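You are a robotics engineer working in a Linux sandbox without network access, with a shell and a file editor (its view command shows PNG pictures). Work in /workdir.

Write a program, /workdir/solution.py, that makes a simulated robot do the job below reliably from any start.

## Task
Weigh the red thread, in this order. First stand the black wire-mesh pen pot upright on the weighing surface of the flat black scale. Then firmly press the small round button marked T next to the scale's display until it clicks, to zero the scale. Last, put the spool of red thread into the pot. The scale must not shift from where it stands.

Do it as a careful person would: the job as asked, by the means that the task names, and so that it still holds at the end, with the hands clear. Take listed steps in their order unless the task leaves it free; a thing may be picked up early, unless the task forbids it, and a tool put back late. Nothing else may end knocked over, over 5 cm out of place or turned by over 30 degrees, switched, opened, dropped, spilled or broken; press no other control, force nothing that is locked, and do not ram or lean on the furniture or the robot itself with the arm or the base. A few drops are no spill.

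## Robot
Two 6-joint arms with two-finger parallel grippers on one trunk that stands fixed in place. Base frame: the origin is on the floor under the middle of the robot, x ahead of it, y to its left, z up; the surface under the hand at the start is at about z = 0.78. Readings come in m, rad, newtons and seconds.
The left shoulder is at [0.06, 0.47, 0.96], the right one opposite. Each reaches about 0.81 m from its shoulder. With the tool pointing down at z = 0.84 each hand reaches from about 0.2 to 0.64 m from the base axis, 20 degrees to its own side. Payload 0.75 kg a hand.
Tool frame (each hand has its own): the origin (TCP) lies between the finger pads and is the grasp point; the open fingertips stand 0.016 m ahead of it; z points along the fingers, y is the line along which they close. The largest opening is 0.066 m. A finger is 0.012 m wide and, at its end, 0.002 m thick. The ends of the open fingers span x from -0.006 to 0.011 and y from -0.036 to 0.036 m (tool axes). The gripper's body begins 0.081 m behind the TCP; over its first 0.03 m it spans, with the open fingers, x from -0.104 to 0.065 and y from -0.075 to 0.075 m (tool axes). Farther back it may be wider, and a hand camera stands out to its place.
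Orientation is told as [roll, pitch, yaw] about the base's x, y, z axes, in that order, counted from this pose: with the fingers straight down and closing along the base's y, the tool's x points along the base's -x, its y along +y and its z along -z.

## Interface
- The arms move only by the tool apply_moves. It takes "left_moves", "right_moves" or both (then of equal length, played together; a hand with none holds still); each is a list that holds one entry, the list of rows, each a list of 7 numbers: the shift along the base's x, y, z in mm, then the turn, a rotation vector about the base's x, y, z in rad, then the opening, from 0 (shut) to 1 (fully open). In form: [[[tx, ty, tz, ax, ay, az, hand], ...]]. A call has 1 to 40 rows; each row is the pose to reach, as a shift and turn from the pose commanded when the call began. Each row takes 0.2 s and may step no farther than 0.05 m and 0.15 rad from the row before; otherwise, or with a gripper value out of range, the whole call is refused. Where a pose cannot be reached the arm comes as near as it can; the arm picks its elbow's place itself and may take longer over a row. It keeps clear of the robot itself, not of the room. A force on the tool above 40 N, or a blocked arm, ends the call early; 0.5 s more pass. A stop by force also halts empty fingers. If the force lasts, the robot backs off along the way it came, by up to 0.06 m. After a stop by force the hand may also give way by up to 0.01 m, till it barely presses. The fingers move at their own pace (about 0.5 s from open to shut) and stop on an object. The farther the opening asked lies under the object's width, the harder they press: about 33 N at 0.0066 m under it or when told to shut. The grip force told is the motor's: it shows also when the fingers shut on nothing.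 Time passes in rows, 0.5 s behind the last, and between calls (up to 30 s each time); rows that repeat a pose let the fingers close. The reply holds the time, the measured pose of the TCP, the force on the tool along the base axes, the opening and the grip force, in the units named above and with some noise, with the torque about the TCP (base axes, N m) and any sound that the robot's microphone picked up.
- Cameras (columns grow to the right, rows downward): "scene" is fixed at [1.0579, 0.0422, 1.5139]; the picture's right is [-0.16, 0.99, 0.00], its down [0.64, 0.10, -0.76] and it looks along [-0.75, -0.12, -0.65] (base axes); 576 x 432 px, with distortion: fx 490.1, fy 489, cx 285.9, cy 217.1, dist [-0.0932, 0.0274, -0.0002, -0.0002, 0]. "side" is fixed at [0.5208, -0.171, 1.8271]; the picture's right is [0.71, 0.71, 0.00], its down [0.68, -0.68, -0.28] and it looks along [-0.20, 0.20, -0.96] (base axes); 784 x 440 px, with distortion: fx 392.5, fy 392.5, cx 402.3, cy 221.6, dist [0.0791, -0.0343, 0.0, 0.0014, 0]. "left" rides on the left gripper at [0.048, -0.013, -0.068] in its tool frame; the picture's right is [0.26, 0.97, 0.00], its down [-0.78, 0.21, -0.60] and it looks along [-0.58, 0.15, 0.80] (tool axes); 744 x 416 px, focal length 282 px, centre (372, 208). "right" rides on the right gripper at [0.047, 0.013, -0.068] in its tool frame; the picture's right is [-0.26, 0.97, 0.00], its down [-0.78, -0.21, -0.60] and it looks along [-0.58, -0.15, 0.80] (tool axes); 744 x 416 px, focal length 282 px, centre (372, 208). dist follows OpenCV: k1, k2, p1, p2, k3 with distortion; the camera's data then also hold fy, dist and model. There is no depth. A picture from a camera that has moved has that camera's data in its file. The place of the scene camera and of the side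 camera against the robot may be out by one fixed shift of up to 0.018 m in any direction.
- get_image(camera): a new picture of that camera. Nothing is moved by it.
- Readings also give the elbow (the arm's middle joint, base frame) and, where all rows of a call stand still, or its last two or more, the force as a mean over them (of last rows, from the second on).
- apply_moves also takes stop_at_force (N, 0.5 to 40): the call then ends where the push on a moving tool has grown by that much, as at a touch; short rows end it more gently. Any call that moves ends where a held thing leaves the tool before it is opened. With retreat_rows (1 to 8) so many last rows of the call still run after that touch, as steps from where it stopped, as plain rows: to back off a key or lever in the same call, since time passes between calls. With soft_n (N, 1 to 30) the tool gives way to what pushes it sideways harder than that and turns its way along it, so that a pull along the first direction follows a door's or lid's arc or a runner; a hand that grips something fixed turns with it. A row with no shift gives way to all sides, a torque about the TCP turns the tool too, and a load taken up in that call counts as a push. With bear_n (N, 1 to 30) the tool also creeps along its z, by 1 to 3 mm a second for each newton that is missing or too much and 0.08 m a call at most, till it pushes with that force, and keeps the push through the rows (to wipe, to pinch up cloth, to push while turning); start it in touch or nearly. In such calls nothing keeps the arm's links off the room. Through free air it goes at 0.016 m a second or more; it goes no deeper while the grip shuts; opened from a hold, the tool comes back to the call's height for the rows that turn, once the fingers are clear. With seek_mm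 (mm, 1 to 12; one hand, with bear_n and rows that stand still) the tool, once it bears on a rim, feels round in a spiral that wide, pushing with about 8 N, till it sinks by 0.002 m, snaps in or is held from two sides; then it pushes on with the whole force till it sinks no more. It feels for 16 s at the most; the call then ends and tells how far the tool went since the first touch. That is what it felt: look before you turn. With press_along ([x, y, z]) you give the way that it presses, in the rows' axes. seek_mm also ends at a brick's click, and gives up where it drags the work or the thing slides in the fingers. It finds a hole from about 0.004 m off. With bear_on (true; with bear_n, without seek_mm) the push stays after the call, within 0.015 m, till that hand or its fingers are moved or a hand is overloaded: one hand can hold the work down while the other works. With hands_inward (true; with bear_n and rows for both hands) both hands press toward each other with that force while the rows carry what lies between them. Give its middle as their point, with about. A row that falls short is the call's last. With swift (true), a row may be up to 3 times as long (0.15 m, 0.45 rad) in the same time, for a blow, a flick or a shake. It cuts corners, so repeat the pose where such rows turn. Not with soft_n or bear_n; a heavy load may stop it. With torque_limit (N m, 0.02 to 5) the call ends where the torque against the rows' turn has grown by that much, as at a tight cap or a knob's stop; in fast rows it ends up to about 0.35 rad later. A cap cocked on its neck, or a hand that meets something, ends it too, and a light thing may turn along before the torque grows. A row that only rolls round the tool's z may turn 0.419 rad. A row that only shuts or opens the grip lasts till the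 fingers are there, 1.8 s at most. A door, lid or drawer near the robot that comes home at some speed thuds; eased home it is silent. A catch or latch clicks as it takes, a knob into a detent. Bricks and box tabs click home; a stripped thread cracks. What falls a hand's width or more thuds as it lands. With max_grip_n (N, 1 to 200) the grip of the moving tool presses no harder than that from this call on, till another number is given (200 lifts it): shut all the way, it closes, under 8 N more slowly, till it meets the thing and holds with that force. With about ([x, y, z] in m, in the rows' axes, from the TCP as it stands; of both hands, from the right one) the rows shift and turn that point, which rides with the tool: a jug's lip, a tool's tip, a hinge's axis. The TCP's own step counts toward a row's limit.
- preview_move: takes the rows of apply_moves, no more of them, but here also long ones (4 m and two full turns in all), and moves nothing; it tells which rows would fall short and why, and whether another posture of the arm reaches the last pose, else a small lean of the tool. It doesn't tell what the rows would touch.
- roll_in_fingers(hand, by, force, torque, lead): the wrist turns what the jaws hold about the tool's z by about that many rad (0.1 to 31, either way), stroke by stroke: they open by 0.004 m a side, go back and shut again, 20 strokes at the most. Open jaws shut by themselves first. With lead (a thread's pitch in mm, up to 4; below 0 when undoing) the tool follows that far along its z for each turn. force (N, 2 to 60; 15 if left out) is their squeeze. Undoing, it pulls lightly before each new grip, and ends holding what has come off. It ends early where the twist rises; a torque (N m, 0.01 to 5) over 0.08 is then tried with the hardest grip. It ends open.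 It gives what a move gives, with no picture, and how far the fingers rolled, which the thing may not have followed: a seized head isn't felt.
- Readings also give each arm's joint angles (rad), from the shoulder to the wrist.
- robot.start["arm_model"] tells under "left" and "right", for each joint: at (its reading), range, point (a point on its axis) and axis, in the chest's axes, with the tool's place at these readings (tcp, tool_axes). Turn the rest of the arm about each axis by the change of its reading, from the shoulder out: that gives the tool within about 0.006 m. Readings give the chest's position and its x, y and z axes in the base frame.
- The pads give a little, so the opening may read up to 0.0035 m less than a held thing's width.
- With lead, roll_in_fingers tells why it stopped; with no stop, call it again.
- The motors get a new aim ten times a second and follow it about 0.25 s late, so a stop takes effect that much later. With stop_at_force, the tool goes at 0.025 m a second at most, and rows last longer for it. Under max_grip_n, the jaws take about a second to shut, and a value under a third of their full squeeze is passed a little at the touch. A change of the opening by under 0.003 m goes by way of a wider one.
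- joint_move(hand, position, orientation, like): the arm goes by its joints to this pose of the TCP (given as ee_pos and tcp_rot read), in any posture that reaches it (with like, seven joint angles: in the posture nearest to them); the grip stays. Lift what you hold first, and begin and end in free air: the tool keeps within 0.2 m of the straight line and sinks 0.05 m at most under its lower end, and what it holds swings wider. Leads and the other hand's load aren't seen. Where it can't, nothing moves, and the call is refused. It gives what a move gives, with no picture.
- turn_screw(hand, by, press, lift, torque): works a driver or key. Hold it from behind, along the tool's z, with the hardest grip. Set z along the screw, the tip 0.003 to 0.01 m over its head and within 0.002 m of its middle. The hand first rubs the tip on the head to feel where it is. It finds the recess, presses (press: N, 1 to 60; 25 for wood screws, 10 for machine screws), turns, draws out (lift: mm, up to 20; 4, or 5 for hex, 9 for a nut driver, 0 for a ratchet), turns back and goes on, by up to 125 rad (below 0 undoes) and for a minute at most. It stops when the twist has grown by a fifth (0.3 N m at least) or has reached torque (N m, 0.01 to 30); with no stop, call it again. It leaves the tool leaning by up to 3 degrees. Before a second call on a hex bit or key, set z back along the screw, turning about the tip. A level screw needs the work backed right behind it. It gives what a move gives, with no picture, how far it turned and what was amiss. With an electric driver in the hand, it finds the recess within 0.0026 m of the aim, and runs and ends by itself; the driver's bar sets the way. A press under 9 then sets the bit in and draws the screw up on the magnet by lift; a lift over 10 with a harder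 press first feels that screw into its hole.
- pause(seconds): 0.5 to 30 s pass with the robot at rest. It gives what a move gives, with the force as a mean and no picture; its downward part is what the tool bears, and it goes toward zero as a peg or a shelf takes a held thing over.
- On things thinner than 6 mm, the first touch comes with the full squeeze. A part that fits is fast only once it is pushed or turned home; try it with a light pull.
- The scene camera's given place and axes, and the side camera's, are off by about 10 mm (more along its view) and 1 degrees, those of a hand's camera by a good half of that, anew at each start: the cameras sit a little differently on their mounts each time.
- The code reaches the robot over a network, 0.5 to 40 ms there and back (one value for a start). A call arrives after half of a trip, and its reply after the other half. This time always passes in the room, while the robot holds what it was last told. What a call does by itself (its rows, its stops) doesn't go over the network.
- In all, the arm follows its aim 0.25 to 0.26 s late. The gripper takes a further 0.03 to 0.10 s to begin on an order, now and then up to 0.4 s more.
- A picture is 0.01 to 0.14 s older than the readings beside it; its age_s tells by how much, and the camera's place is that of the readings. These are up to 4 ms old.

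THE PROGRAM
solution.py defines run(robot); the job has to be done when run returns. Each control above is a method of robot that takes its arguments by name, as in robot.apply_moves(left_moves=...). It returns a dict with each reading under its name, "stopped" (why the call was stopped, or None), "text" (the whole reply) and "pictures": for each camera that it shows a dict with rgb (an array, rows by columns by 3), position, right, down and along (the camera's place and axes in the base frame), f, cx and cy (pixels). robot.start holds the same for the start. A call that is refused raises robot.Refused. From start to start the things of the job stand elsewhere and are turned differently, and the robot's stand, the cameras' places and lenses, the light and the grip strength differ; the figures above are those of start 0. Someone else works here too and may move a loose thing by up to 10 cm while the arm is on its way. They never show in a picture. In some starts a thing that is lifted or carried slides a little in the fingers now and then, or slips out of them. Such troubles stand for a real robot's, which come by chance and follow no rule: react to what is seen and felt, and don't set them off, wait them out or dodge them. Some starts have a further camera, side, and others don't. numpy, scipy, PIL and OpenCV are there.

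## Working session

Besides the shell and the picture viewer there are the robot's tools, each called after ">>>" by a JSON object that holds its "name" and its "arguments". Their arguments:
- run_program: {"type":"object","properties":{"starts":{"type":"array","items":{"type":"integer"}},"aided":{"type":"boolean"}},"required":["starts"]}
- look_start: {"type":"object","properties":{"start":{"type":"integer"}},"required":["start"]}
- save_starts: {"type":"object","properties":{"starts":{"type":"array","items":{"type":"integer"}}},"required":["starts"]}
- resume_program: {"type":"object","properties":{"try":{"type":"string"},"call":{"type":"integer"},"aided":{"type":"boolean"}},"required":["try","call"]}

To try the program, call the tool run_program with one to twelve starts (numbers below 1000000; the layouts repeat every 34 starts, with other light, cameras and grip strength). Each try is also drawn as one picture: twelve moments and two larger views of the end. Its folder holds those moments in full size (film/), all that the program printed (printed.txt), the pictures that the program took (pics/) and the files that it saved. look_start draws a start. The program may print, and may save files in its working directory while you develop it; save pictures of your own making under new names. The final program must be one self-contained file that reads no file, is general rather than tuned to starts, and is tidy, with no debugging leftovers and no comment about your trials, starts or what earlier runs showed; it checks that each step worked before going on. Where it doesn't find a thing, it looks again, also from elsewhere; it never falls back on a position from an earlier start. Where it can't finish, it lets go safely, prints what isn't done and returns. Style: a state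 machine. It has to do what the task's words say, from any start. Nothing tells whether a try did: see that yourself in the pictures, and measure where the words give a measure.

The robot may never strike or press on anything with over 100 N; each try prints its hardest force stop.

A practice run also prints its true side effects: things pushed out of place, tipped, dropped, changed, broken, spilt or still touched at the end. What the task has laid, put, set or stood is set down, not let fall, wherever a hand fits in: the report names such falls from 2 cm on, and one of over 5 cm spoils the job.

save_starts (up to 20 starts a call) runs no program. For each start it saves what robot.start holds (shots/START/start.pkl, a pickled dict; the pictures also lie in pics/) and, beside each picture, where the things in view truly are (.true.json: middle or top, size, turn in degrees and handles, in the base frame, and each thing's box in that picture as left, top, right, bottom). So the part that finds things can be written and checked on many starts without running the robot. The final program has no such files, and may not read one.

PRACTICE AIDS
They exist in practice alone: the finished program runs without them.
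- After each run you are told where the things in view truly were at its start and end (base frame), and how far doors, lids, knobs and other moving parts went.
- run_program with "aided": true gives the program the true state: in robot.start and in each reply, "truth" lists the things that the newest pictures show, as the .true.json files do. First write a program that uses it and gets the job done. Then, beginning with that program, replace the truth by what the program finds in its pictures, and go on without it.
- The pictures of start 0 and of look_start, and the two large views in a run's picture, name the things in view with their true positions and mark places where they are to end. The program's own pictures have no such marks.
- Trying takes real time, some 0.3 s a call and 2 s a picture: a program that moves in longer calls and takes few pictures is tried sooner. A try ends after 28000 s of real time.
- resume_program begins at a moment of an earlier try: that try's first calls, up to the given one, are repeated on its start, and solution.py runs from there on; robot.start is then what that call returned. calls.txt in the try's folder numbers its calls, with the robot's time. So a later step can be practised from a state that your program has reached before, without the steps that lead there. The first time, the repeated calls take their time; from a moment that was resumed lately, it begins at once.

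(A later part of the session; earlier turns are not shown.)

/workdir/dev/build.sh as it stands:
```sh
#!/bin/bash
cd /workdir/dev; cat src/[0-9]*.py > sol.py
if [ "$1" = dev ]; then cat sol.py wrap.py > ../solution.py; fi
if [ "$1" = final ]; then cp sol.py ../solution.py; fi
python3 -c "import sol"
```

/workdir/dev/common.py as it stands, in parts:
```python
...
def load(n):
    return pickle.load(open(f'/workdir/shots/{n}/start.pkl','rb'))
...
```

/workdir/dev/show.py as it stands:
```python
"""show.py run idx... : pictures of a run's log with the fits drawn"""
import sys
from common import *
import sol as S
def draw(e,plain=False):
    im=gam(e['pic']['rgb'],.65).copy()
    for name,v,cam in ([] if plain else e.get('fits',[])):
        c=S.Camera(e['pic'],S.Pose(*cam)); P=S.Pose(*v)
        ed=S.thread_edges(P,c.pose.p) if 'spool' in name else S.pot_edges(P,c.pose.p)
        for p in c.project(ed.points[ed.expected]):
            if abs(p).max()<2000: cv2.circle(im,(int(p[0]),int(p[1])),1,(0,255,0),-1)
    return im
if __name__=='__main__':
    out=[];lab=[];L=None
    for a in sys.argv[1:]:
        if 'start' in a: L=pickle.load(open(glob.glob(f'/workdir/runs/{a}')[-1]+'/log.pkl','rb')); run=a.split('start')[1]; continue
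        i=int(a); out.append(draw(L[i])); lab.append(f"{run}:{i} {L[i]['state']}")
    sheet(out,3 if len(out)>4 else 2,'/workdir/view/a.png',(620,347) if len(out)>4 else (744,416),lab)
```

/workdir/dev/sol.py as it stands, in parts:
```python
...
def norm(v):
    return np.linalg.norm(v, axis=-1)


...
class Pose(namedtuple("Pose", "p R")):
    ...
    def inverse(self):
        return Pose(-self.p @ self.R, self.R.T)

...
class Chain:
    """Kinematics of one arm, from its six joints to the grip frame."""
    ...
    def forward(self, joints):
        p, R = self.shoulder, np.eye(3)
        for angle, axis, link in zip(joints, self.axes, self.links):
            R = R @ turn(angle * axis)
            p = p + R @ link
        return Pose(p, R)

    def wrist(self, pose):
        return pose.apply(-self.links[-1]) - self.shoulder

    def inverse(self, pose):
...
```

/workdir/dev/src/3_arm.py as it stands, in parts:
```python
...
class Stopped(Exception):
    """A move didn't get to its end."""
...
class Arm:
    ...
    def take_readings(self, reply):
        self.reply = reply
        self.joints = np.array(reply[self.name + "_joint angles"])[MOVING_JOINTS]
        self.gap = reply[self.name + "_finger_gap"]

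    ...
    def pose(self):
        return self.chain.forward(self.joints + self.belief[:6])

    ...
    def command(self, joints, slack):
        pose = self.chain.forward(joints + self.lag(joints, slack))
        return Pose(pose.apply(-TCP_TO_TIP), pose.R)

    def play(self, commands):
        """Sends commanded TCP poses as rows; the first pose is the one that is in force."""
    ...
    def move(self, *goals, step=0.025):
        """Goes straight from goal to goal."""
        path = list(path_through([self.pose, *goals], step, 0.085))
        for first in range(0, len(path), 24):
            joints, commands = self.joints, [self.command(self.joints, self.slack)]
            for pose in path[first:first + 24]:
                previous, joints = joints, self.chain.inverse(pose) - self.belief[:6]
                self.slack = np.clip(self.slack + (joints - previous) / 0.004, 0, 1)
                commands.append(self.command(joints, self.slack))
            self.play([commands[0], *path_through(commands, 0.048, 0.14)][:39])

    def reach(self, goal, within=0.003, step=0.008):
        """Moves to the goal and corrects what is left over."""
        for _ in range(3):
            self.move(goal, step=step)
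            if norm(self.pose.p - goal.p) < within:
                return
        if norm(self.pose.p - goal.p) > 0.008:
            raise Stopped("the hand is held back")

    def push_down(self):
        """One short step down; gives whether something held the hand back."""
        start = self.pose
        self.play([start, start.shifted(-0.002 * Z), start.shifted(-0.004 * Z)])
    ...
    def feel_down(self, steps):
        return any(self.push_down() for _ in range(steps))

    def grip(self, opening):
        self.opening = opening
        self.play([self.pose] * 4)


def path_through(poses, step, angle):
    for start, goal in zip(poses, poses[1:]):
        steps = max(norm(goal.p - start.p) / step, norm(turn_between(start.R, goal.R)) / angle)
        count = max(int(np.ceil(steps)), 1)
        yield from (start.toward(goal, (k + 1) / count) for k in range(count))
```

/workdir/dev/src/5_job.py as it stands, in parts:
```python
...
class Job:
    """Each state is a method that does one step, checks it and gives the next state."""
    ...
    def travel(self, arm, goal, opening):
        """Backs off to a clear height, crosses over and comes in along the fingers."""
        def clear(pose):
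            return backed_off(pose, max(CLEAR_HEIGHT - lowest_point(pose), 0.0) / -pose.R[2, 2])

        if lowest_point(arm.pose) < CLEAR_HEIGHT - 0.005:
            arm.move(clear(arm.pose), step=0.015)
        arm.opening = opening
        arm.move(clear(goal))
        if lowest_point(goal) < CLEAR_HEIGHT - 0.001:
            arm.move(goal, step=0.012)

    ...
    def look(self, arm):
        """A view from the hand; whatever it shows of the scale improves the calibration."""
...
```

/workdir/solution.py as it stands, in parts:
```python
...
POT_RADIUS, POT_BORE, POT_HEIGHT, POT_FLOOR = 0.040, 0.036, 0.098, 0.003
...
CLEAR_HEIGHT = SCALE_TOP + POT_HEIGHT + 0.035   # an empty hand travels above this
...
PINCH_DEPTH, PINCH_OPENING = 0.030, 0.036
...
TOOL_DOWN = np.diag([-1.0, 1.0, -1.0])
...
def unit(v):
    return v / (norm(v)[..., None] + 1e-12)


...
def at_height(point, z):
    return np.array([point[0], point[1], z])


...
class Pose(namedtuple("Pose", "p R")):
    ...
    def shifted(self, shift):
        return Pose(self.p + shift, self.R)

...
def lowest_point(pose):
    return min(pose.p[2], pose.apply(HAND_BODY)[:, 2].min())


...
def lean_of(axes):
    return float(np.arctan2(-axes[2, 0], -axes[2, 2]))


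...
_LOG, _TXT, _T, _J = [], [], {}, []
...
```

>>> {"name": "run_program", "arguments": {"starts": [6,8,11,12,13,14,15,17,18,20,22,26], "aided": true}}

```text
start 6: the program ran to its end; ended at 137 s after 77 calls; force stops 0; side effects: none; picture: runs/008_start6/film.png
truly, at the start (base frame, m): pen pot middle [0.476, -0.058, 0.829], turned 142.0 degrees; parcel scale pan top [0.483, -0.248, 0.798], turned -90.0 degrees; parcel scale tare button middle [0.379, -0.303, 0.799], slid to -0.0 (shut 0.0, open 0.002); thread spool middle [0.421, -0.379, 0.801], turned 50.0 degrees; parcel scale middle [0.465, -0.248, 0.789], turned -90.0 degrees; thread spool middle [0.385, -0.478, 0.801], turned -90.0 degrees; cream fringe purse middle [0.683, 0.29, 0.792]
truly, at the end (base frame, m): pen pot middle [0.489, -0.248, 0.847], turned 104.0 degrees; parcel scale pan top [0.483, -0.248, 0.798], turned -90.0 degrees; parcel scale tare button middle [0.379, -0.303, 0.799], slid to -0.0 (shut 0.0, open 0.002); thread spool middle [0.48, -0.254, 0.823], turned -29.0 degrees; parcel scale middle [0.465, -0.248, 0.789], turned -90.0 degrees; thread spool middle [0.385, -0.478, 0.801], turned -90.0 degrees
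truly, parts that move: parcel scale tare button slides from 0 (shut) to 2 (open) mm: -0 at the start, -0 to 2 on the way, -0 at the end
fisc fipo appo grpo capo stpo fipo zesc fisp apsp grsp casp puspin chre finish

start 8: the program ran to its end; ended at 209 s after 115 calls; force stops 0; side effects: none; picture: runs/008_start8/film.png
truly, at the start (base frame, m): pen pot middle [0.428, 0.101, 0.829], turned -170.0 degrees; parcel scale pan top [0.439, -0.15, 0.798], turned -71.0 degrees; parcel scale tare button middle [0.358, -0.236, 0.799], slid to -0.0 (shut 0.0, open 0.002); thread spool middle [0.414, -0.336, 0.801], turned -123.0 degrees; parcel scale middle [0.422, -0.156, 0.789], turned -71.0 degrees; thread spool middle [0.385, -0.424, 0.801], turned -90.0 degrees
truly, at the end (base frame, m): pen pot middle [0.447, -0.148, 0.847], turned 117.0 degrees; parcel scale pan top [0.439, -0.15, 0.798], turned -71.0 degrees; parcel scale tare button middle [0.358, -0.235, 0.799], slid to -0.0 (shut 0.0, open 0.002); thread spool middle [0.438, -0.159, 0.823], turned -102.0 degrees; parcel scale middle [0.422, -0.156, 0.789], turned -71.0 degrees; thread spool middle [0.385, -0.424, 0.801], turned -90.0 degrees
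truly, parts that move: parcel scale tare button slides from 0 (shut) to 2 (open) mm: -0 at the start, -0 to 2 on the way, -0 at the end
fisc fipo appo grpo capo stpo fipo appo appo grpo capo stpo fipo zesc fisp apsp grsp casp puspin chre finish

start 11: the program ran to its end; ended at 139 s after 76 calls; force stops 0; side effects: none; picture: runs/008_start11/film.png
truly, at the start (base frame, m): pen pot middle [0.373, -0.032, 0.829], turned 125.0 degrees; parcel scale pan top [0.483, -0.271, 0.798], turned -90.0 degrees; parcel scale tare button middle [0.379, -0.326, 0.799], slid to -0.0 (shut 0.0, open 0.002); thread spool middle [0.37, -0.449, 0.801], turned 129.0 degrees; parcel scale middle [0.465, -0.271, 0.789], turned -90.0 degrees; thread spool middle [0.385, -0.501, 0.801], turned -90.0 degrees; cream fringe purse middle [0.683, 0.291, 0.792]
truly, at the end (base frame, m): pen pot middle [0.486, -0.272, 0.847], turned 76.0 degrees; parcel scale pan top [0.483, -0.271, 0.798], turned -90.0 degrees; parcel scale tare button middle [0.379, -0.326, 0.799], slid to -0.0 (shut 0.0, open 0.002); thread spool middle [0.495, -0.275, 0.823], turned -125.0 degrees; parcel scale middle [0.465, -0.271, 0.789], turned -90.0 degrees; thread spool middle [0.385, -0.501, 0.801], turned -90.0 degrees
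truly, parts that move: parcel scale tare button slides from 0 (shut) to 2 (open) mm: -0 at the start, -0 to 2.1 on the way, -0 at the end
fisc fipo appo grpo capo stpo fipo zesc fisp apsp grsp casp puspin chre finish

start 12: the program ran to its end; ended at 202 s after 108 calls; force stops 0; side effects: none; picture: runs/008_start12/film.png
truly, at the start (base frame, m): pen pot middle [0.426, 0.168, 0.829], turned 130.0 degrees; parcel scale pan top [0.464, -0.131, 0.798], turned -78.0 degrees; parcel scale tare button middle [0.373, -0.206, 0.799], slid to -0.0 (shut 0.0, open 0.002); thread spool middle [0.588, -0.438, 0.801], turned -85.0 degrees; parcel scale middle [0.446, -0.135, 0.789], turned -78.0 degrees; thread spool middle [0.486, -0.33, 0.801], turned -90.0 degrees
truly, at the end (base frame, m): pen pot middle [0.467, -0.126, 0.847], turned 68.0 degrees; parcel scale pan top [0.464, -0.131, 0.798], turned -78.0 degrees; parcel scale tare button middle [0.373, -0.206, 0.799], slid to -0.0 (shut 0.0, open 0.002); thread spool middle [0.455, -0.136, 0.823], turned -45.0 degrees; parcel scale middle [0.446, -0.135, 0.789], turned -78.0 degrees; thread spool middle [0.486, -0.33, 0.801], turned -90.0 degrees
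truly, parts that move: parcel scale tare button slides from 0 (shut) to 2 (open) mm: -0 at the start, -0 to 2 on the way, -0 at the end
fisc fipo appo grpo capo stpo fipo appo grpo capo stpo fipo zesc fisp apsp grsp casp puspin chre finish

start 13: the program ran to its end; ended at 164 s after 83 calls; force stops 0; side effects: none; picture: runs/008_start13/film.png
truly, at the start (base frame, m): pen pot middle [0.39, 0.15, 0.829], turned -179.0 degrees; parcel scale pan top [0.429, -0.097, 0.798], turned -98.0 degrees; parcel scale tare button middle [0.318, -0.138, 0.799], slid to -0.0 (shut 0.0, open 0.002); thread spool middle [0.476, -0.386, 0.801], turned 62.0 degrees; parcel scale middle [0.411, -0.095, 0.789], turned -98.0 degrees; thread spool middle [0.385, -0.39, 0.801], turned -90.0 degrees
truly, at the end (base frame, m): pen pot middle [0.418, -0.073, 0.847], turned 118.0 degrees; parcel scale pan top [0.429, -0.097, 0.798], turned -98.0 degrees; parcel scale tare button middle [0.318, -0.138, 0.799], slid to -0.0 (shut 0.0, open 0.002); thread spool middle [0.403, -0.075, 0.823], turned 74.0 degrees; parcel scale middle [0.411, -0.095, 0.789], turned -98.0 degrees; thread spool middle [0.385, -0.39, 0.801], turned -90.0 degrees
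truly, parts that move: parcel scale tare button slides from 0 (shut) to 2 (open) mm: -0 at the start, -0 to 2 on the way, -0 at the end
fisc fipo appo grpo capo recover recover fipo zesc fisp apsp grsp casp puspin chre finish

start 14: the program ran to its end; ended at 217 s after 120 calls; force stops 0; side effects: none; picture: runs/008_start14/film.png
truly, at the start (base frame, m): pen pot middle [0.488, 0.085, 0.829], turned 32.0 degrees; parcel scale pan top [0.539, -0.143, 0.798], turned -101.0 degrees; parcel scale tare button middle [0.426, -0.177, 0.799], slid to -0.0 (shut 0.0, open 0.002); thread spool middle [0.483, -0.5, 0.801], turned 101.0 degrees; parcel scale middle [0.521, -0.139, 0.789], turned -101.0 degrees; thread spool middle [0.385, -0.429, 0.801], turned -90.0 degrees; pack of black mini mesh middle [0.711, -0.36, 0.877]
truly, at the end (base frame, m): pen pot middle [0.544, -0.14, 0.847], turned -15.0 degrees; parcel scale pan top [0.539, -0.143, 0.798], turned -101.0 degrees; parcel scale tare button middle [0.426, -0.177, 0.799], slid to -0.0 (shut 0.0, open 0.002); thread spool middle [0.564, -0.13, 0.823], turned 136.0 degrees; parcel scale middle [0.521, -0.139, 0.789], turned -101.0 degrees; thread spool middle [0.385, -0.429, 0.801], turned -90.0 degrees
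truly, parts that move: parcel scale tare button slides from 0 (shut) to 2 (open) mm: -0 at the start, -0 to 2 on the way, -0 at the end
fisc fipo appo fipo appo grpo capo stpo fipo appo appo grpo capo stpo fipo zesc fisp apsp grsp casp puspin chre finish

start 15: the program ran to its end; ended at 203 s after 110 calls; force stops 0; side effects: none; picture: runs/008_start15/film.png
truly, at the start (base frame, m): pen pot middle [0.388, 0.273, 0.829], turned -98.0 degrees; parcel scale pan top [0.424, -0.124, 0.798], turned -92.0 degrees; parcel scale tare button middle [0.318, -0.175, 0.799], slid to -0.0 (shut 0.0, open 0.002); thread spool middle [0.496, -0.386, 0.801], turned 179.0 degrees; parcel scale middle [0.406, -0.123, 0.789], turned -92.0 degrees; thread spool middle [0.33, -0.28, 0.801], turned -90.0 degrees
truly, at the end (base frame, m): pen pot middle [0.429, -0.122, 0.847], turned -150.0 degrees; parcel scale pan top [0.424, -0.124, 0.798], turned -92.0 degrees; parcel scale tare button middle [0.318, -0.175, 0.799], slid to -0.0 (shut 0.0, open 0.002); thread spool middle [0.446, -0.108, 0.823], turned -149.0 degrees; parcel scale middle [0.406, -0.123, 0.789], turned -92.0 degrees; thread spool middle [0.33, -0.28, 0.801], turned -90.0 degrees
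truly, parts that move: parcel scale tare button slides from 0 (shut) to 2 (open) mm: -0 at the start, -0 to 2 on the way, -0 at the end; front flap of the cork carton turns from 0 (shut) to 110 (open) degrees: 78 at the start, 78 to 78 on the way, 78 at the end; left flap of the cork carton turns from 0 (shut) to 110 (open) degrees: 104 at the start, 104 to 104 on the way, 104 at the end
fisc fipo appo grpo capo stpo fipo appo grpo capo stpo fipo zesc fisp apsp grsp casp puspin chre finish

start 17: the program ran to its end; ended at 173 s after 91 calls; force stops 0; side effects: none; picture: runs/008_start17/film.png
truly, at the start (base frame, m): pen pot middle [0.347, 0.173, 0.829], turned 35.0 degrees; parcel scale pan top [0.437, -0.05, 0.798], turned -109.0 degrees; parcel scale tare button middle [0.321, -0.068, 0.799], slid to -0.0 (shut 0.0, open 0.002); thread spool middle [0.471, -0.305, 0.801], turned -119.0 degrees; parcel scale middle [0.42, -0.044, 0.789], turned -109.0 degrees; thread spool middle [0.385, -0.357, 0.801], turned -90.0 degrees
truly, at the end (base frame, m): pen pot middle [0.441, -0.024, 0.847], turned -40.0 degrees; parcel scale pan top [0.437, -0.05, 0.798], turned -109.0 degrees; parcel scale tare button middle [0.321, -0.068, 0.799], slid to -0.0 (shut 0.0, open 0.002); thread spool middle [0.459, -0.028, 0.823], turned -86.0 degrees; parcel scale middle [0.42, -0.044, 0.789], turned -109.0 degrees; thread spool middle [0.385, -0.357, 0.801], turned -90.0 degrees
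truly, parts that move: parcel scale tare button slides from 0 (shut) to 2 (open) mm: -0 at the start, -0 to 2 on the way, -0 at the end
fisc fipo appo grpo capo stpo fipo zesc fisp apsp grsp casp puspin chre finish

start 18: the program ran to its end; ended at 159 s after 94 calls; force stops 1, the hardest at 40 N; side effects: none; picture: runs/008_start18/film.png
truly, at the start (base frame, m): pen pot middle [0.4, 0.031, 0.829], turned -41.0 degrees; parcel scale pan top [0.434, -0.183, 0.798], turned -70.0 degrees; parcel scale tare button middle [0.355, -0.27, 0.799], slid to -0.0 (shut 0.0, open 0.002); thread spool middle [0.467, -0.458, 0.801], turned 174.0 degrees; parcel scale middle [0.417, -0.189, 0.789], turned -70.0 degrees; thread spool middle [0.385, -0.448, 0.801], turned -90.0 degrees; pack of black mini mesh middle [0.711, -0.41, 0.877]
truly, at the end (base frame, m): pen pot middle [0.432, -0.176, 0.847], turned -79.0 degrees; parcel scale pan top [0.434, -0.183, 0.798], turned -70.0 degrees; parcel scale tare button middle [0.355, -0.27, 0.799], slid to -0.0 (shut 0.0, open 0.002); thread spool middle [0.422, -0.184, 0.823], turned -150.0 degrees; parcel scale middle [0.417, -0.189, 0.789], turned -70.0 degrees; thread spool middle [0.385, -0.448, 0.801], turned -90.0 degrees; blue fringe purse middle [0.694, 0.078, 0.792]
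truly, parts that move: parcel scale tare button slides from 0 (shut) to 2 (open) mm: -0 at the start, -0 to 2 on the way, -0 at the end
fisc recover fisc fipo appo recover fipo appo grpo capo stpo fipo zesc fisp apsp grsp casp puspin chre finish

start 20: the program ran to its end; ended at 176 s after 92 calls; force stops 0; side effects: none; picture: runs/008_start20/film.png
truly, at the start (base frame, m): pen pot middle [0.359, 0.156, 0.829], turned -60.0 degrees; parcel scale pan top [0.464, -0.055, 0.798], turned -86.0 degrees; parcel scale tare button middle [0.365, -0.118, 0.799], slid to -0.0 (shut 0.0, open 0.002); thread spool middle [0.406, -0.282, 0.801], turned 15.0 degrees; parcel scale middle [0.446, -0.056, 0.789], turned -86.0 degrees; thread spool middle [0.352, -0.28, 0.801], turned -90.0 degrees
truly, at the end (base frame, m): pen pot middle [0.471, -0.051, 0.847], turned -80.0 degrees; parcel scale pan top [0.464, -0.055, 0.798], turned -86.0 degrees; parcel scale tare button middle [0.365, -0.118, 0.799], slid to -0.0 (shut 0.0, open 0.002); thread spool middle [0.479, -0.032, 0.823], turned 67.0 degrees; parcel scale middle [0.446, -0.056, 0.789], turned -86.0 degrees; thread spool middle [0.352, -0.28, 0.801], turned -90.0 degrees
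truly, parts that move: parcel scale tare button slides from 0 (shut) to 2 (open) mm: -0 at the start, -0 to 2 on the way, -0 at the end
fisc fipo appo grpo fipo appo grpo capo stpo fipo zesc fisp apsp grsp casp puspin chre finish

start 22: the program ran to its end; ended at 214 s after 119 calls; force stops 0; side effects: pen pot tipped; picture: runs/008_start22/film.png
truly, at the start (base frame, m): pen pot middle [0.466, 0.055, 0.829], turned 175.0 degrees; parcel scale pan top [0.428, -0.1, 0.798], turned -90.0 degrees; parcel scale tare button middle [0.324, -0.155, 0.799], slid to -0.0 (shut 0.0, open 0.002); thread spool middle [0.507, -0.297, 0.801], turned 78.0 degrees; parcel scale middle [0.41, -0.1, 0.789], turned -90.0 degrees; thread spool middle [0.33, -0.33, 0.801], turned -90.0 degrees; pack of black mini mesh middle [0.711, -0.36, 0.877]
truly, at the end (base frame, m): parcel scale pan top [0.428, -0.1, 0.798], turned -90.0 degrees; parcel scale tare button middle [0.324, -0.155, 0.799], slid to -0.0 (shut 0.0, open 0.002); thread spool middle [0.507, -0.297, 0.801], turned 78.0 degrees; parcel scale middle [0.41, -0.1, 0.789], turned -90.0 degrees; thread spool middle [0.33, -0.33, 0.801], turned -90.0 degrees
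truly, parts that move: parcel scale tare button slides from 0 (shut) to 2 (open) mm: -0 at the start, -0 to -0 on the way, -0 at the end
Not done: stand the pot on the scale; zero the scale; put the red thread into the pot
fisc fipo appo grpo capo recover fipo giup finish

start 26: the program ran to its end; ended at 169 s after 87 calls; force stops 0; side effects: none; picture: runs/008_start26/film.png
truly, at the start (base frame, m): pen pot middle [0.47, 0.179, 0.829], turned 165.0 degrees; parcel scale pan top [0.416, -0.099, 0.798], turned -96.0 degrees; parcel scale tare button middle [0.307, -0.143, 0.799], slid to -0.0 (shut 0.0, open 0.002); thread spool middle [0.477, -0.288, 0.801], turned 100.0 degrees; parcel scale middle [0.398, -0.097, 0.789], turned -96.0 degrees; thread spool middle [0.385, -0.366, 0.801], turned -90.0 degrees
truly, at the end (base frame, m): pen pot middle [0.408, -0.075, 0.847], turned 79.0 degrees; parcel scale pan top [0.416, -0.099, 0.798], turned -96.0 degrees; parcel scale tare button middle [0.307, -0.143, 0.799], slid to -0.0 (shut 0.0, open 0.002); thread spool middle [0.409, -0.075, 0.823], turned 130.0 degrees; parcel scale middle [0.398, -0.097, 0.789], turned -96.0 degrees; thread spool middle [0.385, -0.366, 0.801], turned -90.0 degrees
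truly, parts that move: parcel scale tare button slides from 0 (shut) to 2 (open) mm: -0 at the start, -0 to 2 on the way, -0 at the end
fisc fipo appo grpo capo stpo fipo zesc fisp apsp grsp casp puspin chre finish
```

```bash
cd /workdir; f(){ cut -c1-230 runs/008_start$1/trace.txt | grep -v "^   scale" | sed 's/  F \[/ F[/; s/ gap / /; s/ red\[.*//'; }; echo "## 22"; f 22 | sed -n '/== grasp_pot/,/== give_up/p' | head -32; echo "## 13"; f 13 | sed -n '/== carry_pot/,/== zero_scale/p'; echo "## 18"; f 18 | sed -n '1,/== grasp_pot/p' | grep -B4 -A3 "== recover"
```

```text
## 22
== grasp_pot #14 cpu 19 pen[466.0, 55.0, 829.0]/t0
  #15 r n6 d[4.2, 13.0, -27.7] g0.55 F[-12.43, -17.09, 0.07] 0.0361  at [426.2, 52.0, 885.5] err [-0.3, -1.5, -1.1] w0.554
  look 6 #16 pen[466.0, 55.0, 829.0]/t0
   fit_pot  ([463.6, 53.8, 779.2], 'tilt 0.2') 0.76/0.75
  #17 r n8 d[5.9, 23.4, -37.8] g0.55 F[-13.86, -19.58, 0.82] 0.0361  at [433.1, 76.5, 847.8] err [0.7, 1.6, 0.6] w0.569
  look 7 #18 pen[466.0, 55.0, 829.0]/t0
   fit_pot  ([463.7, 54.2, 778.7], 'tilt 0.4') 0.70/0.64
  #19 r n5 d[0.0, 0.0, 0.0] g0.00 F[-14.43, -20.89, 0.64] 0.0056  at [434.1, 77.2, 849.8]
== carry_pot #19 cpu 19 pen[467.0, 59.0, 830.0]/t1
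  #20 r n5 d[0.2, -0.6, 73.3] g0.00 F[1.53, 2.13, -8.71] 0.0037  at [431.3, 75.3, 889.5] err [-2.8, -2.2, -1.9] w0.576
  look 8 #21 pen[468.0, 65.0, 846.0]/t5
   fit_held_pot  ([465.6, 69.1, 798.5], 'tilt 16.7') 0.43/0.52
  #22 r n7 d[-5.1, -67.8, -8.4] g0.00 F[12.73, 18.63, -2.53] 0.0037  at [425.0, 11.4, 893.0] err [0.0, 1.7, 1.7] w0.515
  look 9 #23 pen[460.0, 7.0, 845.0]/t24
   fit_held_pot  ([445.4, -16.7, 823.2], 'tilt 2.2') 0.15/0.40
  #24 r n7 d[-7.8, -70.8, -6.6] g0.00 F[10.26, 14.6, -3.36] 0.0 {'stopped': 'stopped in row 7 (right hand): the held thing left the tool; the commanded pose is now the measured one'}
== recover #24 cpu 21 pen[469.0, 3.0, 834.0]/t69
  #25 r n5 d[0.0, 0.0, 0.0] g0.00 F[2.19, 2.39, 1.94] 0.0  at [420.2, -63.5, 890.6]
  #26 r n5 d[0.0, 0.0, 0.0] g0.55 F[-5.15, -7.27, -1.74] 0.036 {'heard': 'thud'} at [419.7, -64.1, 890.6]
== find_pot #26 cpu 21 pen[247.0, 64.0, 91.0]/t159
  #27 r n6 d[-22.1, -15.9, 45.7] g0.55 F[10.0, 12.56, -2.98] 0.036  at [400.0, -77.5, 928.6] err [-0.7, -0.3, -2.4] w0.449
  #28 r n7 d[-65.9, -91.3, 38.4] g1.00 F[7.52, 11.2, -0.88] 0.0658  at [329.4, -164.4, 975.4] err [-0.4, -0.3, -1.2] w0.386
  look 10 #29 pen[247.0, 65.0, 91.0]/t159
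   find_pot  ([489.4, -36.1, 779.3], 'tilt 0.1') 0.02/0.71
   find_pot  ([540.9, -282.7, 797.8], 'tilt 0.7') 0.14/1.00
  #30 r n7 d[24.0, -6.5, 70.1] g1.00 F[-9.72, -8.63, -6.29] 0.0658  at [348.7, -175.6, 1054.9] err [1.5, -0.8, 1.3] w0.489
  look 11 #31 pen[247.0, 65.0, 91.0]/t159
   find_pot  ([498.3, -142.8, 780.0], 'tilt 0.0') 0.00/0.42
   find_pot  ([555.6, 18.1, 797.5], 'tilt 0.1') 0.12/1.00
  #32 r n10 d[-36.5, 40.4, -103.7] g1.00 F[0.83, 0.69, 5.73] 0.0658  at [319.6, -134.4, 952.3] err [-1.7, 2.3, -0.8] w0.377
  look 12 #33 pen[247.0, 65.0, 91.0]/t159
   find_pot  ([492.4, -39.3, 781.0], 'tilt 0.0') 0.13/0.70
## 13
== carry_pot #28 cpu 23 pen[391.0, 148.0, 829.0]/t1
  #29 l n5 d[-0.7, 0.3, 58.5] g0.00 F[1.32, -0.09, -9.86] 0.0057  at [386.2, 109.9, 886.2] err [-0.5, 2.8, -1.8] w0.421
  look 12 #30 pen[390.0, 150.0, 867.0]/t1
   fit_held_pot  ([386.5, 146.6, 819.4], 'tilt 1.1') 0.67/0.47
  #31 l n8 d[-6.6, -73.8, -15.4] g0.00 F[-7.35, 12.14, 0.87] 0.0028  at [381.7, 33.5, 888.3] err [-0.9, -1.3, 0.5] w0.459
  look 13 #32 pen[404.0, 68.0, 844.0]/t1
   fit_held_pot  ([401.7, 68.1, 795.7], 'tilt 1.7') 0.67/0.61
  #33 l n7 d[-5.2, -64.2, 24.3] g0.00 F[-9.08, 16.6, -2.52] 0.0023  at [376.1, -35.1, 912.9] err [-0.2, 0.3, -1.0] w0.514
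  look 14 #34 pen[408.0, -9.0, 868.0]/t1
   fit_held_pot  ([405.7, -8.6, 817.4], 'tilt 2.2') 0.70/0.37
  #35 l n7 d[9.7, -63.3, 3.0] g0.00 F[-13.98, 21.93, -3.92] 0.0  at [383.1, -101.2, 915.9] err [1.6, 1.4, -1.1] w0.578
== recover #35 cpu 25 pen[412.0, -93.0, 857.0]/t11
  #36 l n5 d[0.0, 0.0, 0.0] g0.00 F[-14.96, 23.71, -3.17] 0.0 {'stopped': 'stopped in row 1 (left hand): the held thing left the tool; the commanded pose is now the measured one'}
== recover #36 cpu 25 pen[408.0, -96.0, 847.0]/t0
  #37 l n5 d[0.0, 0.0, 0.0] g0.00 F[-3.55, 6.26, -1.94] 0.0  at [383.1, -101.4, 916.9]
  #38 l n5 d[0.0, 0.0, 0.0] g0.55 F[6.81, -11.83, 2.85] 0.0359  at [383.2, -101.3, 914.8]
== find_pot #38 cpu 25 pen[408.0, -96.0, 847.0]/t0
  #39 l n4 d[-2.0, 12.5, 27.6] g0.55 F[13.52, -23.05, -1.2] 0.0359  at [380.4, -91.6, 929.4] err [-0.8, 0.6, -1.6] w0.574
  #40 l n7 d[-67.3, 92.0, 22.3] g1.00 F[8.59, -16.14, 0.25] 0.0659  at [315.5, 2.2, 958.9] err [-0.9, -0.8, -1.5] w0.468
  look 15 #41 pen[408.0, -96.0, 847.0]/t0
   find_pot  ([424.9, -117.0, 784.6], 'tilt 1.3') 0.71/0.57
   find_pot  ([403.8, -99.1, 797.2], 'tilt 0.2') 0.96/0.57
== zero_scale #41 cpu 26 pen[408.0, -96.0, 847.0]/t0
## 18
== find_scale #0 cpu 1 pen[400.0, 31.0, 829.0]/t0
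  #1 l n24 d[-21.3, 538.7, -1.7] g1.00 F[8.69, -11.12, -0.03] 0.0661 {'stopped': 'stopped in row 24 (left hand): the arm was blocked; the commanded pose is now the measured one'}
== recover #1 cpu 1 pen[400.0, 31.0, 829.0]/t0
  #2 r n5 d[0.0, 0.0, 0.0] g1.00 F[1.17, 0.39, 0.46] 0.0661  at [335.2, -347.6, 1052.6]
== find_scale #2 cpu 1 pen[400.0, 31.0, 829.0]/t0
  #3 l n22 d[-123.7, 457.9, -25.2] g1.00 F[11.1, -12.1, 12.0] 0.0661  at [384.0, 79.0, 1071.3] err [124.0, -461.0, 11.3] w0.604
--
== approach_pot #14 cpu 15 pen[400.0, 31.0, 829.0]/t0
   route right 2.8 25 [436.7, -182.6, 798.0]
  #15 l n22 d[-123.6, 455.5, -27.1] g1.00 F[10.6, -13.6, 11.9] 0.0661  at [384.0, 79.3, 1070.3] err [124.0, -460.7, 10.3] w0.604
  #16 r n7 d[40.0, 35.3, -41.1] g0.55 F[-16.65, -33.79, 5.84] 0.036 {'stopped': 'stopped in row 7 (right hand): the force on the tool passed its limit at 40 N (the readings are from after the stop) (hand on the other arm); t
== recover #16 cpu 16 pen[400.0, 31.0, 829.0]/t0
  #17 r n5 d[0.0, 0.0, 0.0] g0.55 F[5.84, 7.01, 3.01] 0.036  at [371.5, 4.0, 955.0]
== find_pot #17 cpu 16 pen[400.0, 31.0, 829.0]/t0
  #18 l n22 d[-123.5, 455.5, -27.3] g1.00 F[-5.5, 6.2, -6.4] 0.066  at [412.1, 106.8, 1069.3] err [152.1, -433.2, 9.3] w0.604
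```

View /workdir/runs/008_start22/film.png

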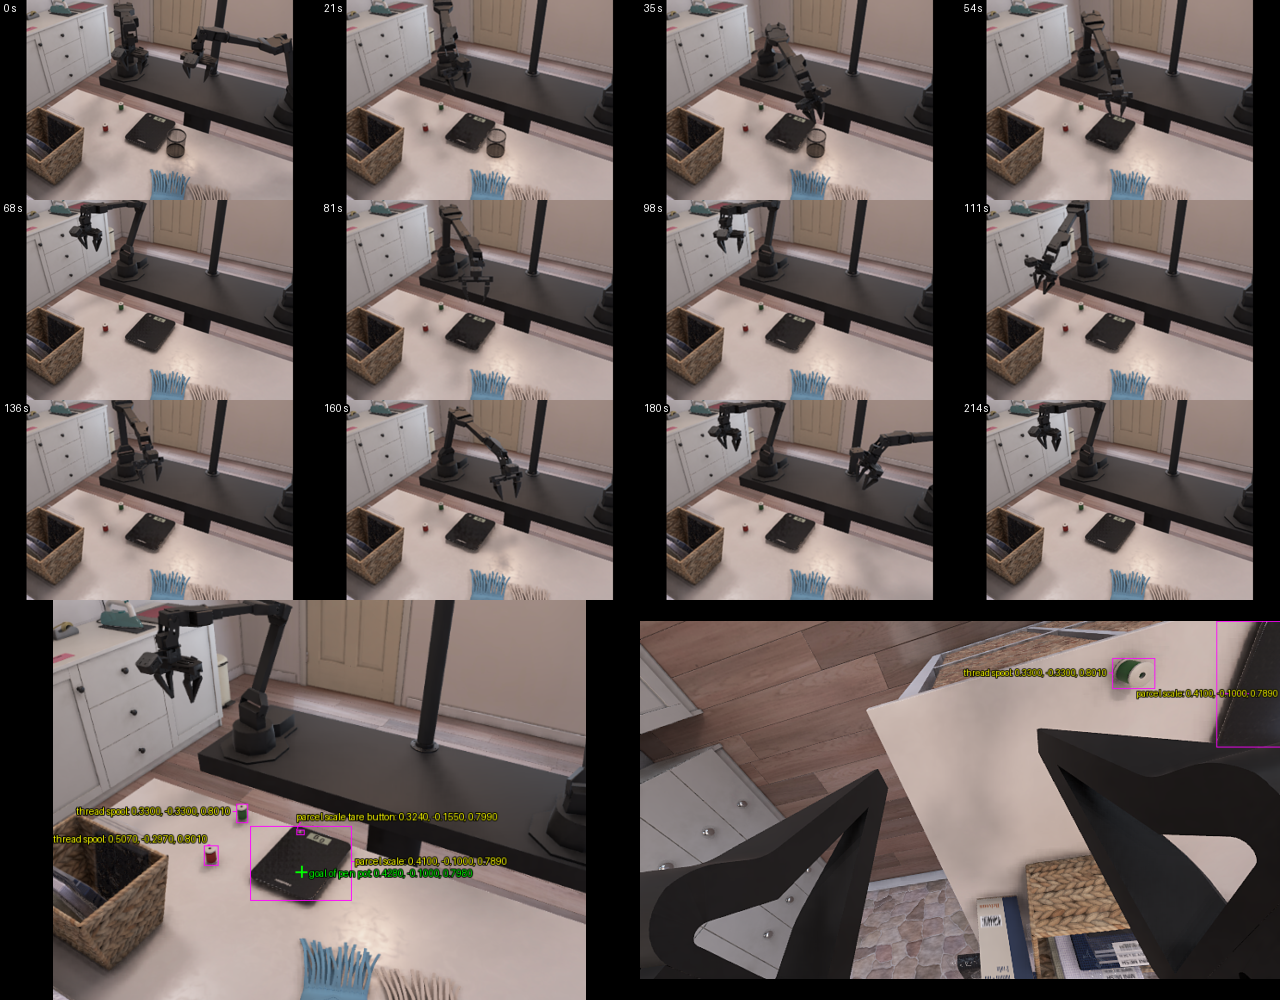

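```bash
cd /workdir/dev; python3 show.py 008_start22 7 8 9 008_start13 12 13 14; cd ..; grep -n " l n" runs/008_start18/trace.txt | cut -c1-200; head -c 1500 runs/008_start18/calls.txt; python3 - <<'E'
import pickle,numpy as np,sys
sys.path.insert(0,'/workdir/dev')
import sol as S
for n in range(40):
    s=pickle.load(open(f'/workdir/shots/{n}/start.pkl','rb'))
    o=[]
    for h in('left','right'):
        c=S.Chain(h,s); q=np.array(s[h+'_joint angles'])[S.MOVING_JOINTS]; P=c.forward(q)
        if S.norm(c.wrist(P))>.56 or abs(c.inverse(P)-q).max()>.01: o.append((h,np.round(q,2).tolist(),np.round(c.inverse(P),2).tolist(),np.round(P.p,3).tolist(),round(S.norm(c.wrist(P)),3)))
    if o: print(n,o)
print(c.limits.T)
E
```

```text
2:  #1 l n24 d[-21.3, 538.7, -1.7] g1.00  F [8.69, -11.12, -0.03] gap 0.0661 {'stopped': 'stopped in row 24 (left hand): the arm was blocked; the commanded pose is now the measured one'}
6:  #3 l n22 d[-123.7, 457.9, -25.2] g1.00  F [11.1, -12.1, 12.0] gap 0.0661  at [384.0, 79.0, 1071.3] err [124.0, -461.0, 11.3] w0.604
30:  #12 l n22 d[-123.5, 455.8, -28.2] g1.00  F [9.5, -12.1, 10.0] gap 0.0661  at [384.0, 79.2, 1070.3] err [124.0, -460.8, 10.3] w0.604
37:  #15 l n22 d[-123.6, 455.5, -27.1] g1.00  F [10.6, -13.6, 11.9] gap 0.0661  at [384.0, 79.3, 1070.3] err [124.0, -460.7, 10.3] w0.604
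42:  #18 l n22 d[-123.5, 455.5, -27.3] g1.00  F [-5.5, 6.2, -6.4] gap 0.066  at [412.1, 106.8, 1069.3] err [152.1, -433.2, 9.3] w0.604
49:  #21 l n21 d[-152.1, 427.8, -25.2] g1.00  F [-3.9, 3.6, -5.1] gap 0.0661  at [412.1, 106.8, 1069.1] err [152.1, -433.2, 9.1] w0.604
84:  #45 l n21 d[-150.5, 426.1, -31.1] g1.00  F [-0.2, 0.9, -1.8] gap 0.0661  at [411.2, 105.8, 1069.6] err [151.2, -434.2, 9.6] w0.604
86:  #46 l n21 d[-149.7, 427.1, -31.6] g1.00  F [-0.4, 0.4, -1.0] gap 0.0661  at [411.2, 105.8, 1069.6] err [151.2, -434.2, 9.6] w0.604
94:  #50 l n21 d[-149.7, 427.1, -31.6] g1.00  F [-0.7, -0.2, -0.6] gap 0.0661  at [411.5, 105.5, 1069.6] err [151.5, -434.5, 9.6] w0.604
115:  #67 l n21 d[-149.9, 427.4, -31.7] g1.00  F [-0.3, 0.9, -0.6] gap 0.0661  at [411.5, 105.6, 1070.1] err [151.5, -434.4, 10.1] w0.604
121:  #70 l n21 d[-149.8, 427.3, -32.1] g1.00  F [-1.3, 0.1, -0.5] gap 0.0661  at [411.5, 105.6, 1070.1] err [151.5, -434.4, 10.1] w0.604
167:  #94 l n21 d[-149.8, 427.3, -32.1] g1.00  F [0.9, 0.7, -0.8] gap 0.0661  at [411.5, 105.6, 1070.1] err [151.5, -434.4, 10.1] w0.604
1 6.3 s apply_moves
2 7.8 s apply_moves
3 8.6 s apply_moves
4 17.3 s apply_moves
5 17.3 s get_image
6 20.0 s apply_moves
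7 20.0 s get_image
8 23.8 s apply_moves
9 23.8 s get_image
10 27.8 s apply_moves
11 27.8 s get_image
12 31.3 s apply_moves
13 34.5 s apply_moves
14 34.5 s get_image
15 36.9 s apply_moves
16 39.0 s apply_moves
17 40.5 s apply_moves
18 41.2 s apply_moves
19 43.0 s apply_moves
20 43.1 s get_image
21 45.4 s apply_moves
22 47.3 s apply_moves
23 48.6 s apply_moves
24 48.7 s get_image
25 51.4 s apply_moves
26 51.4 s get_image
27 53.7 s apply_moves
28 53.7 s get_image
29 55.6 s apply_moves
30 57.1 s apply_moves
31 57.1 s get_image
32 59.8 s apply_moves
33 59.8 s get_image
34 62.6 s apply_moves
35 62.6 s get_image
36 65.3 s apply_moves
37 65.3 s get_image
38 67.2 s apply_moves
39 68.5 s apply_moves
40 69.8 s apply_moves
41 71.1 s apply_moves
42 72.4 s apply_moves
43 74.2 s apply_moves
44 76.7 s apply_moves
45 77.4 s apply_moves
46 78.2 s apply_moves
47 79.5 s apply_moves
48 81.3 s apply_moves
49 81.3 s get_image
50 82.8 s apply_moves
51 85.5 s apply_moves
52 88.3 s apply_moves
53 88.3 s get_image
54 90.5 s apply_moves
55 92.4 s apply_moves
56 92.4 s get_image
57 94.0 s apply_moves
58 95.3 s apply_moves
59 96.7 s apply_moves
60 98.0 s apply_moves
61 99.3 s apply_moves
62 101.0 s apply_moves
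63 101.0 s get_image
64 104.0 s apply_moves
65 106.7 s apply_moves
66 106.7 s get_image
67 107.6 s apply_moves
68 110.4 s apply_moves
69 110.4 s get_image
70 113.4 s apply_moves
70 [('left', [1.06, 0.34, 0.96, 0.0, 1.86, 1.05], [1.06, 0.34, 0.96, 0.0, 1.86, 1.05], [0.273, 0.084, 1.09], np.float64(0.563))]
4 [('left', [1.08, 0.5, 0.84, 0.0, 1.81, 1.08], [1.08, 0.5, 0.84, -0.0, 1.81, 1.08], [0.282, 0.041, 1.05], np.float64(0.575))]
7 [('left', [1.08, 0.48, 0.87, 0.0, 1.8, 1.08], [1.08, 0.48, 0.87, 0.0, 1.8, 1.08], [0.282, 0.044, 1.049], np.float64(0.572))]
8 [('left', [1.08, 0.48, 0.78, 0.0, 1.89, 1.08], [1.08, 0.48, 0.78, 0.0, 1.89, 1.08], [0.281, 0.051, 1.073], np.float64(0.58))]
9 [('left', [1.08, 0.44, 0.94, 0.0, 1.78, 1.07], [1.07, 0.44, 0.94, -0.0, 1.78, 1.07], [0.28, 0.054, 1.05], np.float64(0.564))]
10 [('left', [1.08, 0.51, 0.75, 0.0, 1.9, 1.08], [1.08, 0.51, 0.75, 0.0, 1.89, 1.08], [0.282, 0.046, 1.072], np.float64(0.583))]
14 [('left', [1.07, 0.44, 0.95, 0.0, 1.77, 1.07], [1.07, 0.44, 0.95, -0.0, 1.77, 1.07], [0.281, 0.055, 1.05], np.float64(0.564))]
16 [('left', [1.06, 0.37, 0.98, 0.0, 1.81, 1.06], [1.06, 0.37, 0.98, 0.0, 1.81, 1.06], [0.276, 0.074, 1.073], np.float64(0.56))]
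18 [('left', [1.12, 0.87, 0.15, 0.0, 2.13, 1.11], [1.12, 0.8, 0.3, 0.0, 2.05, 1.11], [0.285, 0.0, 1.049], np.float64(0.606))]
22 [('left', [1.07, 0.42, 0.97, 0.0, 1.76, 1.07], [1.07, 0.42, 0.97, 0.0, 1.76, 1.07], [0.279, 0.057, 1.05], np.float64(0.561))]
24 [('left', [1.05, 0.32, 0.97, 0.0, 1.86, 1.05], [1.05, 0.32, 0.97, 0.0, 1.86, 1.05], [0.271, 0.089, 1.094], np.float64(0.562))]
28 [('left', [1.06, 0.4, 0.87, 0.0, 1.88, 1.06], [1.06, 0.4, 0.87, -0.0, 1.88, 1.06], [0.276, 0.07, 1.088], np.float64(0.572))]
34 [('left', [1.06, 0.38, 0.91, 0.0, 1.87, 1.06], [1.06, 0.37, 0.91, 0.0, 1.87, 1.06], [0.274, 0.076, 1.089], np.float64(0.568))]
37 [('left', [1.09, 0.55, 0.76, 0.0, 1.85, 1.09], [1.09, 0.55, 0.76, -0.0, 1.85, 1.09], [0.283, 0.031, 1.049], np.float64(0.582))]
38 [('left', [1.08, 0.48, 0.87, 0.0, 1.8, 1.08], [1.08, 0.48, 0.87, -0.0, 1.8, 1.08], [0.282, 0.044, 1.05], np.float64(0.572))]
[[-3.05433 -1.81514  0.03491 -3.05433 -1.8326  -3.05433]
 [ 3.05433  1.22173  3.10669  3.05433  2.19911  3.05433]]
```

View /workdir/view/a.png

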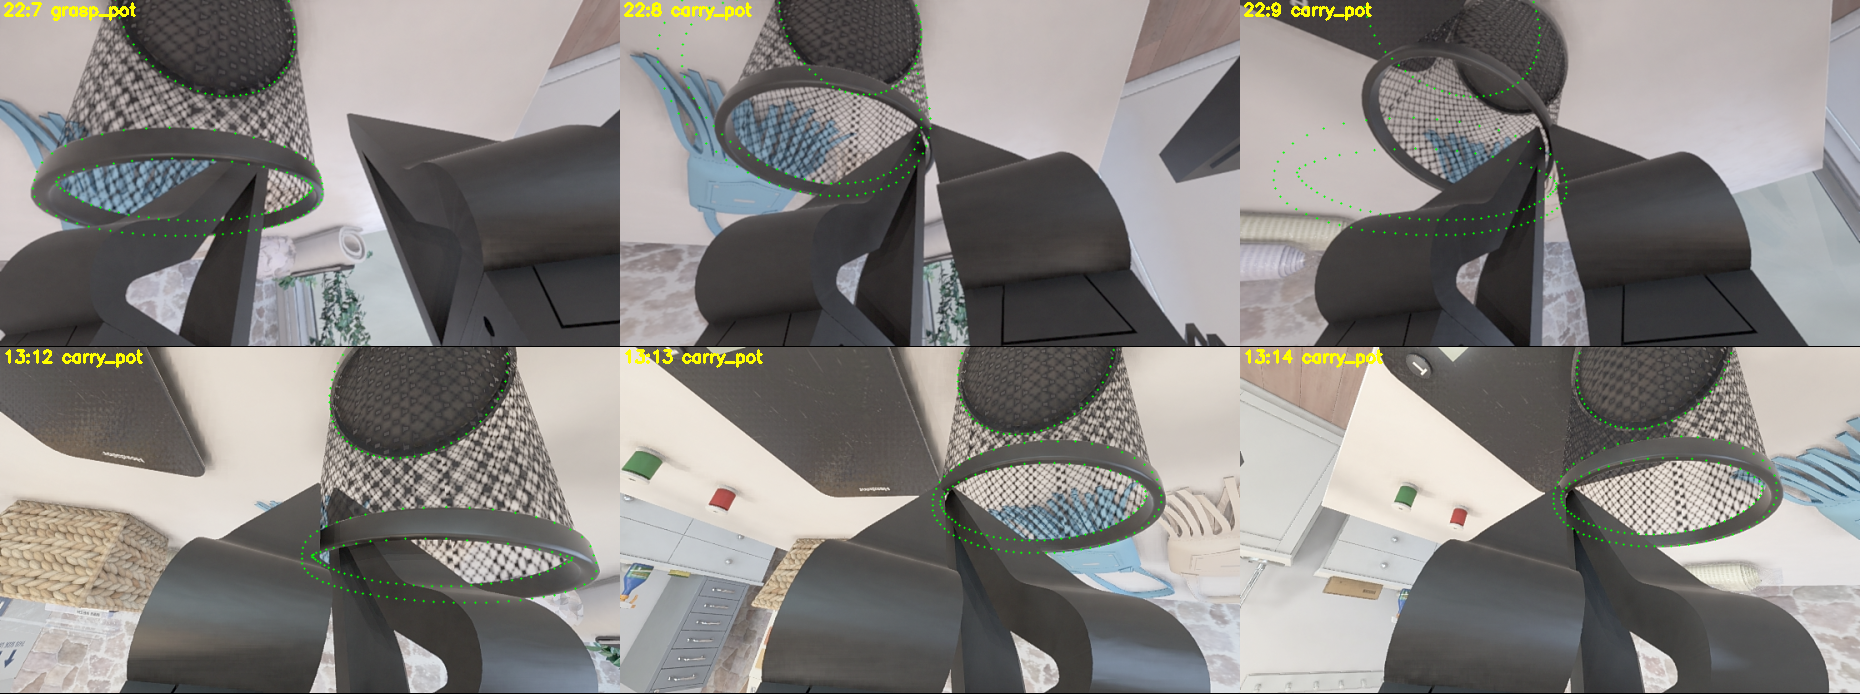

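```bash
cd /workdir/dev; python3 - <<'E'
p='src/3_arm.py'; s=open(p).read()
s=s.replace('''            self.play([commands[0], *path_through(commands, 0.048, 0.14)][:39])
''','''            self.play([commands[0], *path_through(commands, 0.048, 0.14)][:39])
        if norm(self.pose.p - goals[-1].p) > 0.03:
            raise Stopped("the hand fell short")

    def bend_elbow(self):
        """A straight elbow doesn't follow straight moves inward, so it is bent by the joints."""
        if self.joints[2] < 0.45:
            inward = -0.06 * unit(at_height(self.chain.wrist(self.pose), 0.0))
            joints = self.chain.inverse(self.pose.shifted(inward + 0.02 * Z)) - self.belief[:6]
            goal = self.command(joints, self.slack)
            self.take_readings(self.robot.joint_move(
                hand=self.name, position=goal.p.tolist(), like=np.insert(joints, 2, 0.0).tolist(),
                orientation=Rotation.from_matrix(goal.R @ TOOL_DOWN).as_euler("xyz").tolist()))
''')
open(p,'w').write(s)
p='src/5_job.py'; s=open(p).read()
s=s.replace('''        if lowest_point(arm.pose) < CLEAR_HEIGHT - 0.005:
            arm.move(clear(arm.pose), step=0.015)
''','''        arm.bend_elbow()
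        if lowest_point(arm.pose) < CLEAR_HEIGHT - 0.005:
            arm.move(clear(arm.pose), step=0.015)
''')
open(p,'w').write(s)
E
cat > exp1.py <<'E'

PINCH_DEPTH = 0.043
def pinch_pose(arm, foot, axes):
    lean = lean_of(axes)
    depth = min(PINCH_DEPTH, 0.028 / max(np.tan(lean), 0.1))
    ahead = (0.3 + 0.6 * lean) * depth * np.tan(lean)
    aside = arm.chain.sign * np.sqrt(((POT_RADIUS + POT_BORE) / 2) ** 2 - ahead ** 2)
    across = axes[:, 1]
    return Pose(foot + (POT_HEIGHT - depth) * Z + aside * across + ahead * np.cross(across, Z), axes)
def _exp(self):
    arm = self.arm; P = arm.pose
    rel0 = np.array(_T['pen pot']['centre']) - P.p
    back = -unit(at_height(arm.chain.wrist(P), 0))
    o = ['lean %.0f gap %.1f t%s:' % (np.degrees(lean_of(P.R)), 1000 * arm.gap, _T['pen pot']['tilt'])]
    try:
        for k in range(10):
            arm.move(P.shifted(0.04 * Z + back * 0.06 * (k % 2)), step=0.015)
            if k % 3 == 0: self.look(arm)
            d = np.array(_T['pen pot']['centre']) - arm.pose.p - rel0
            o.append('%.0f/t%s/g%.1f' % (1000 * d[2], _T['pen pot']['tilt'], 1000 * arm.gap))
        arm.feel_down(14); arm.grip(PINCH_OPENING)
    except Stopped as e: o.append('STOP ' + str(e)[:70])
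    _J.clear(); print(' '.join(o))
Job.carry_pot = _exp
E
./build.sh dev; cat exp1.py >> ../solution.py
```

```text
(no output)
```

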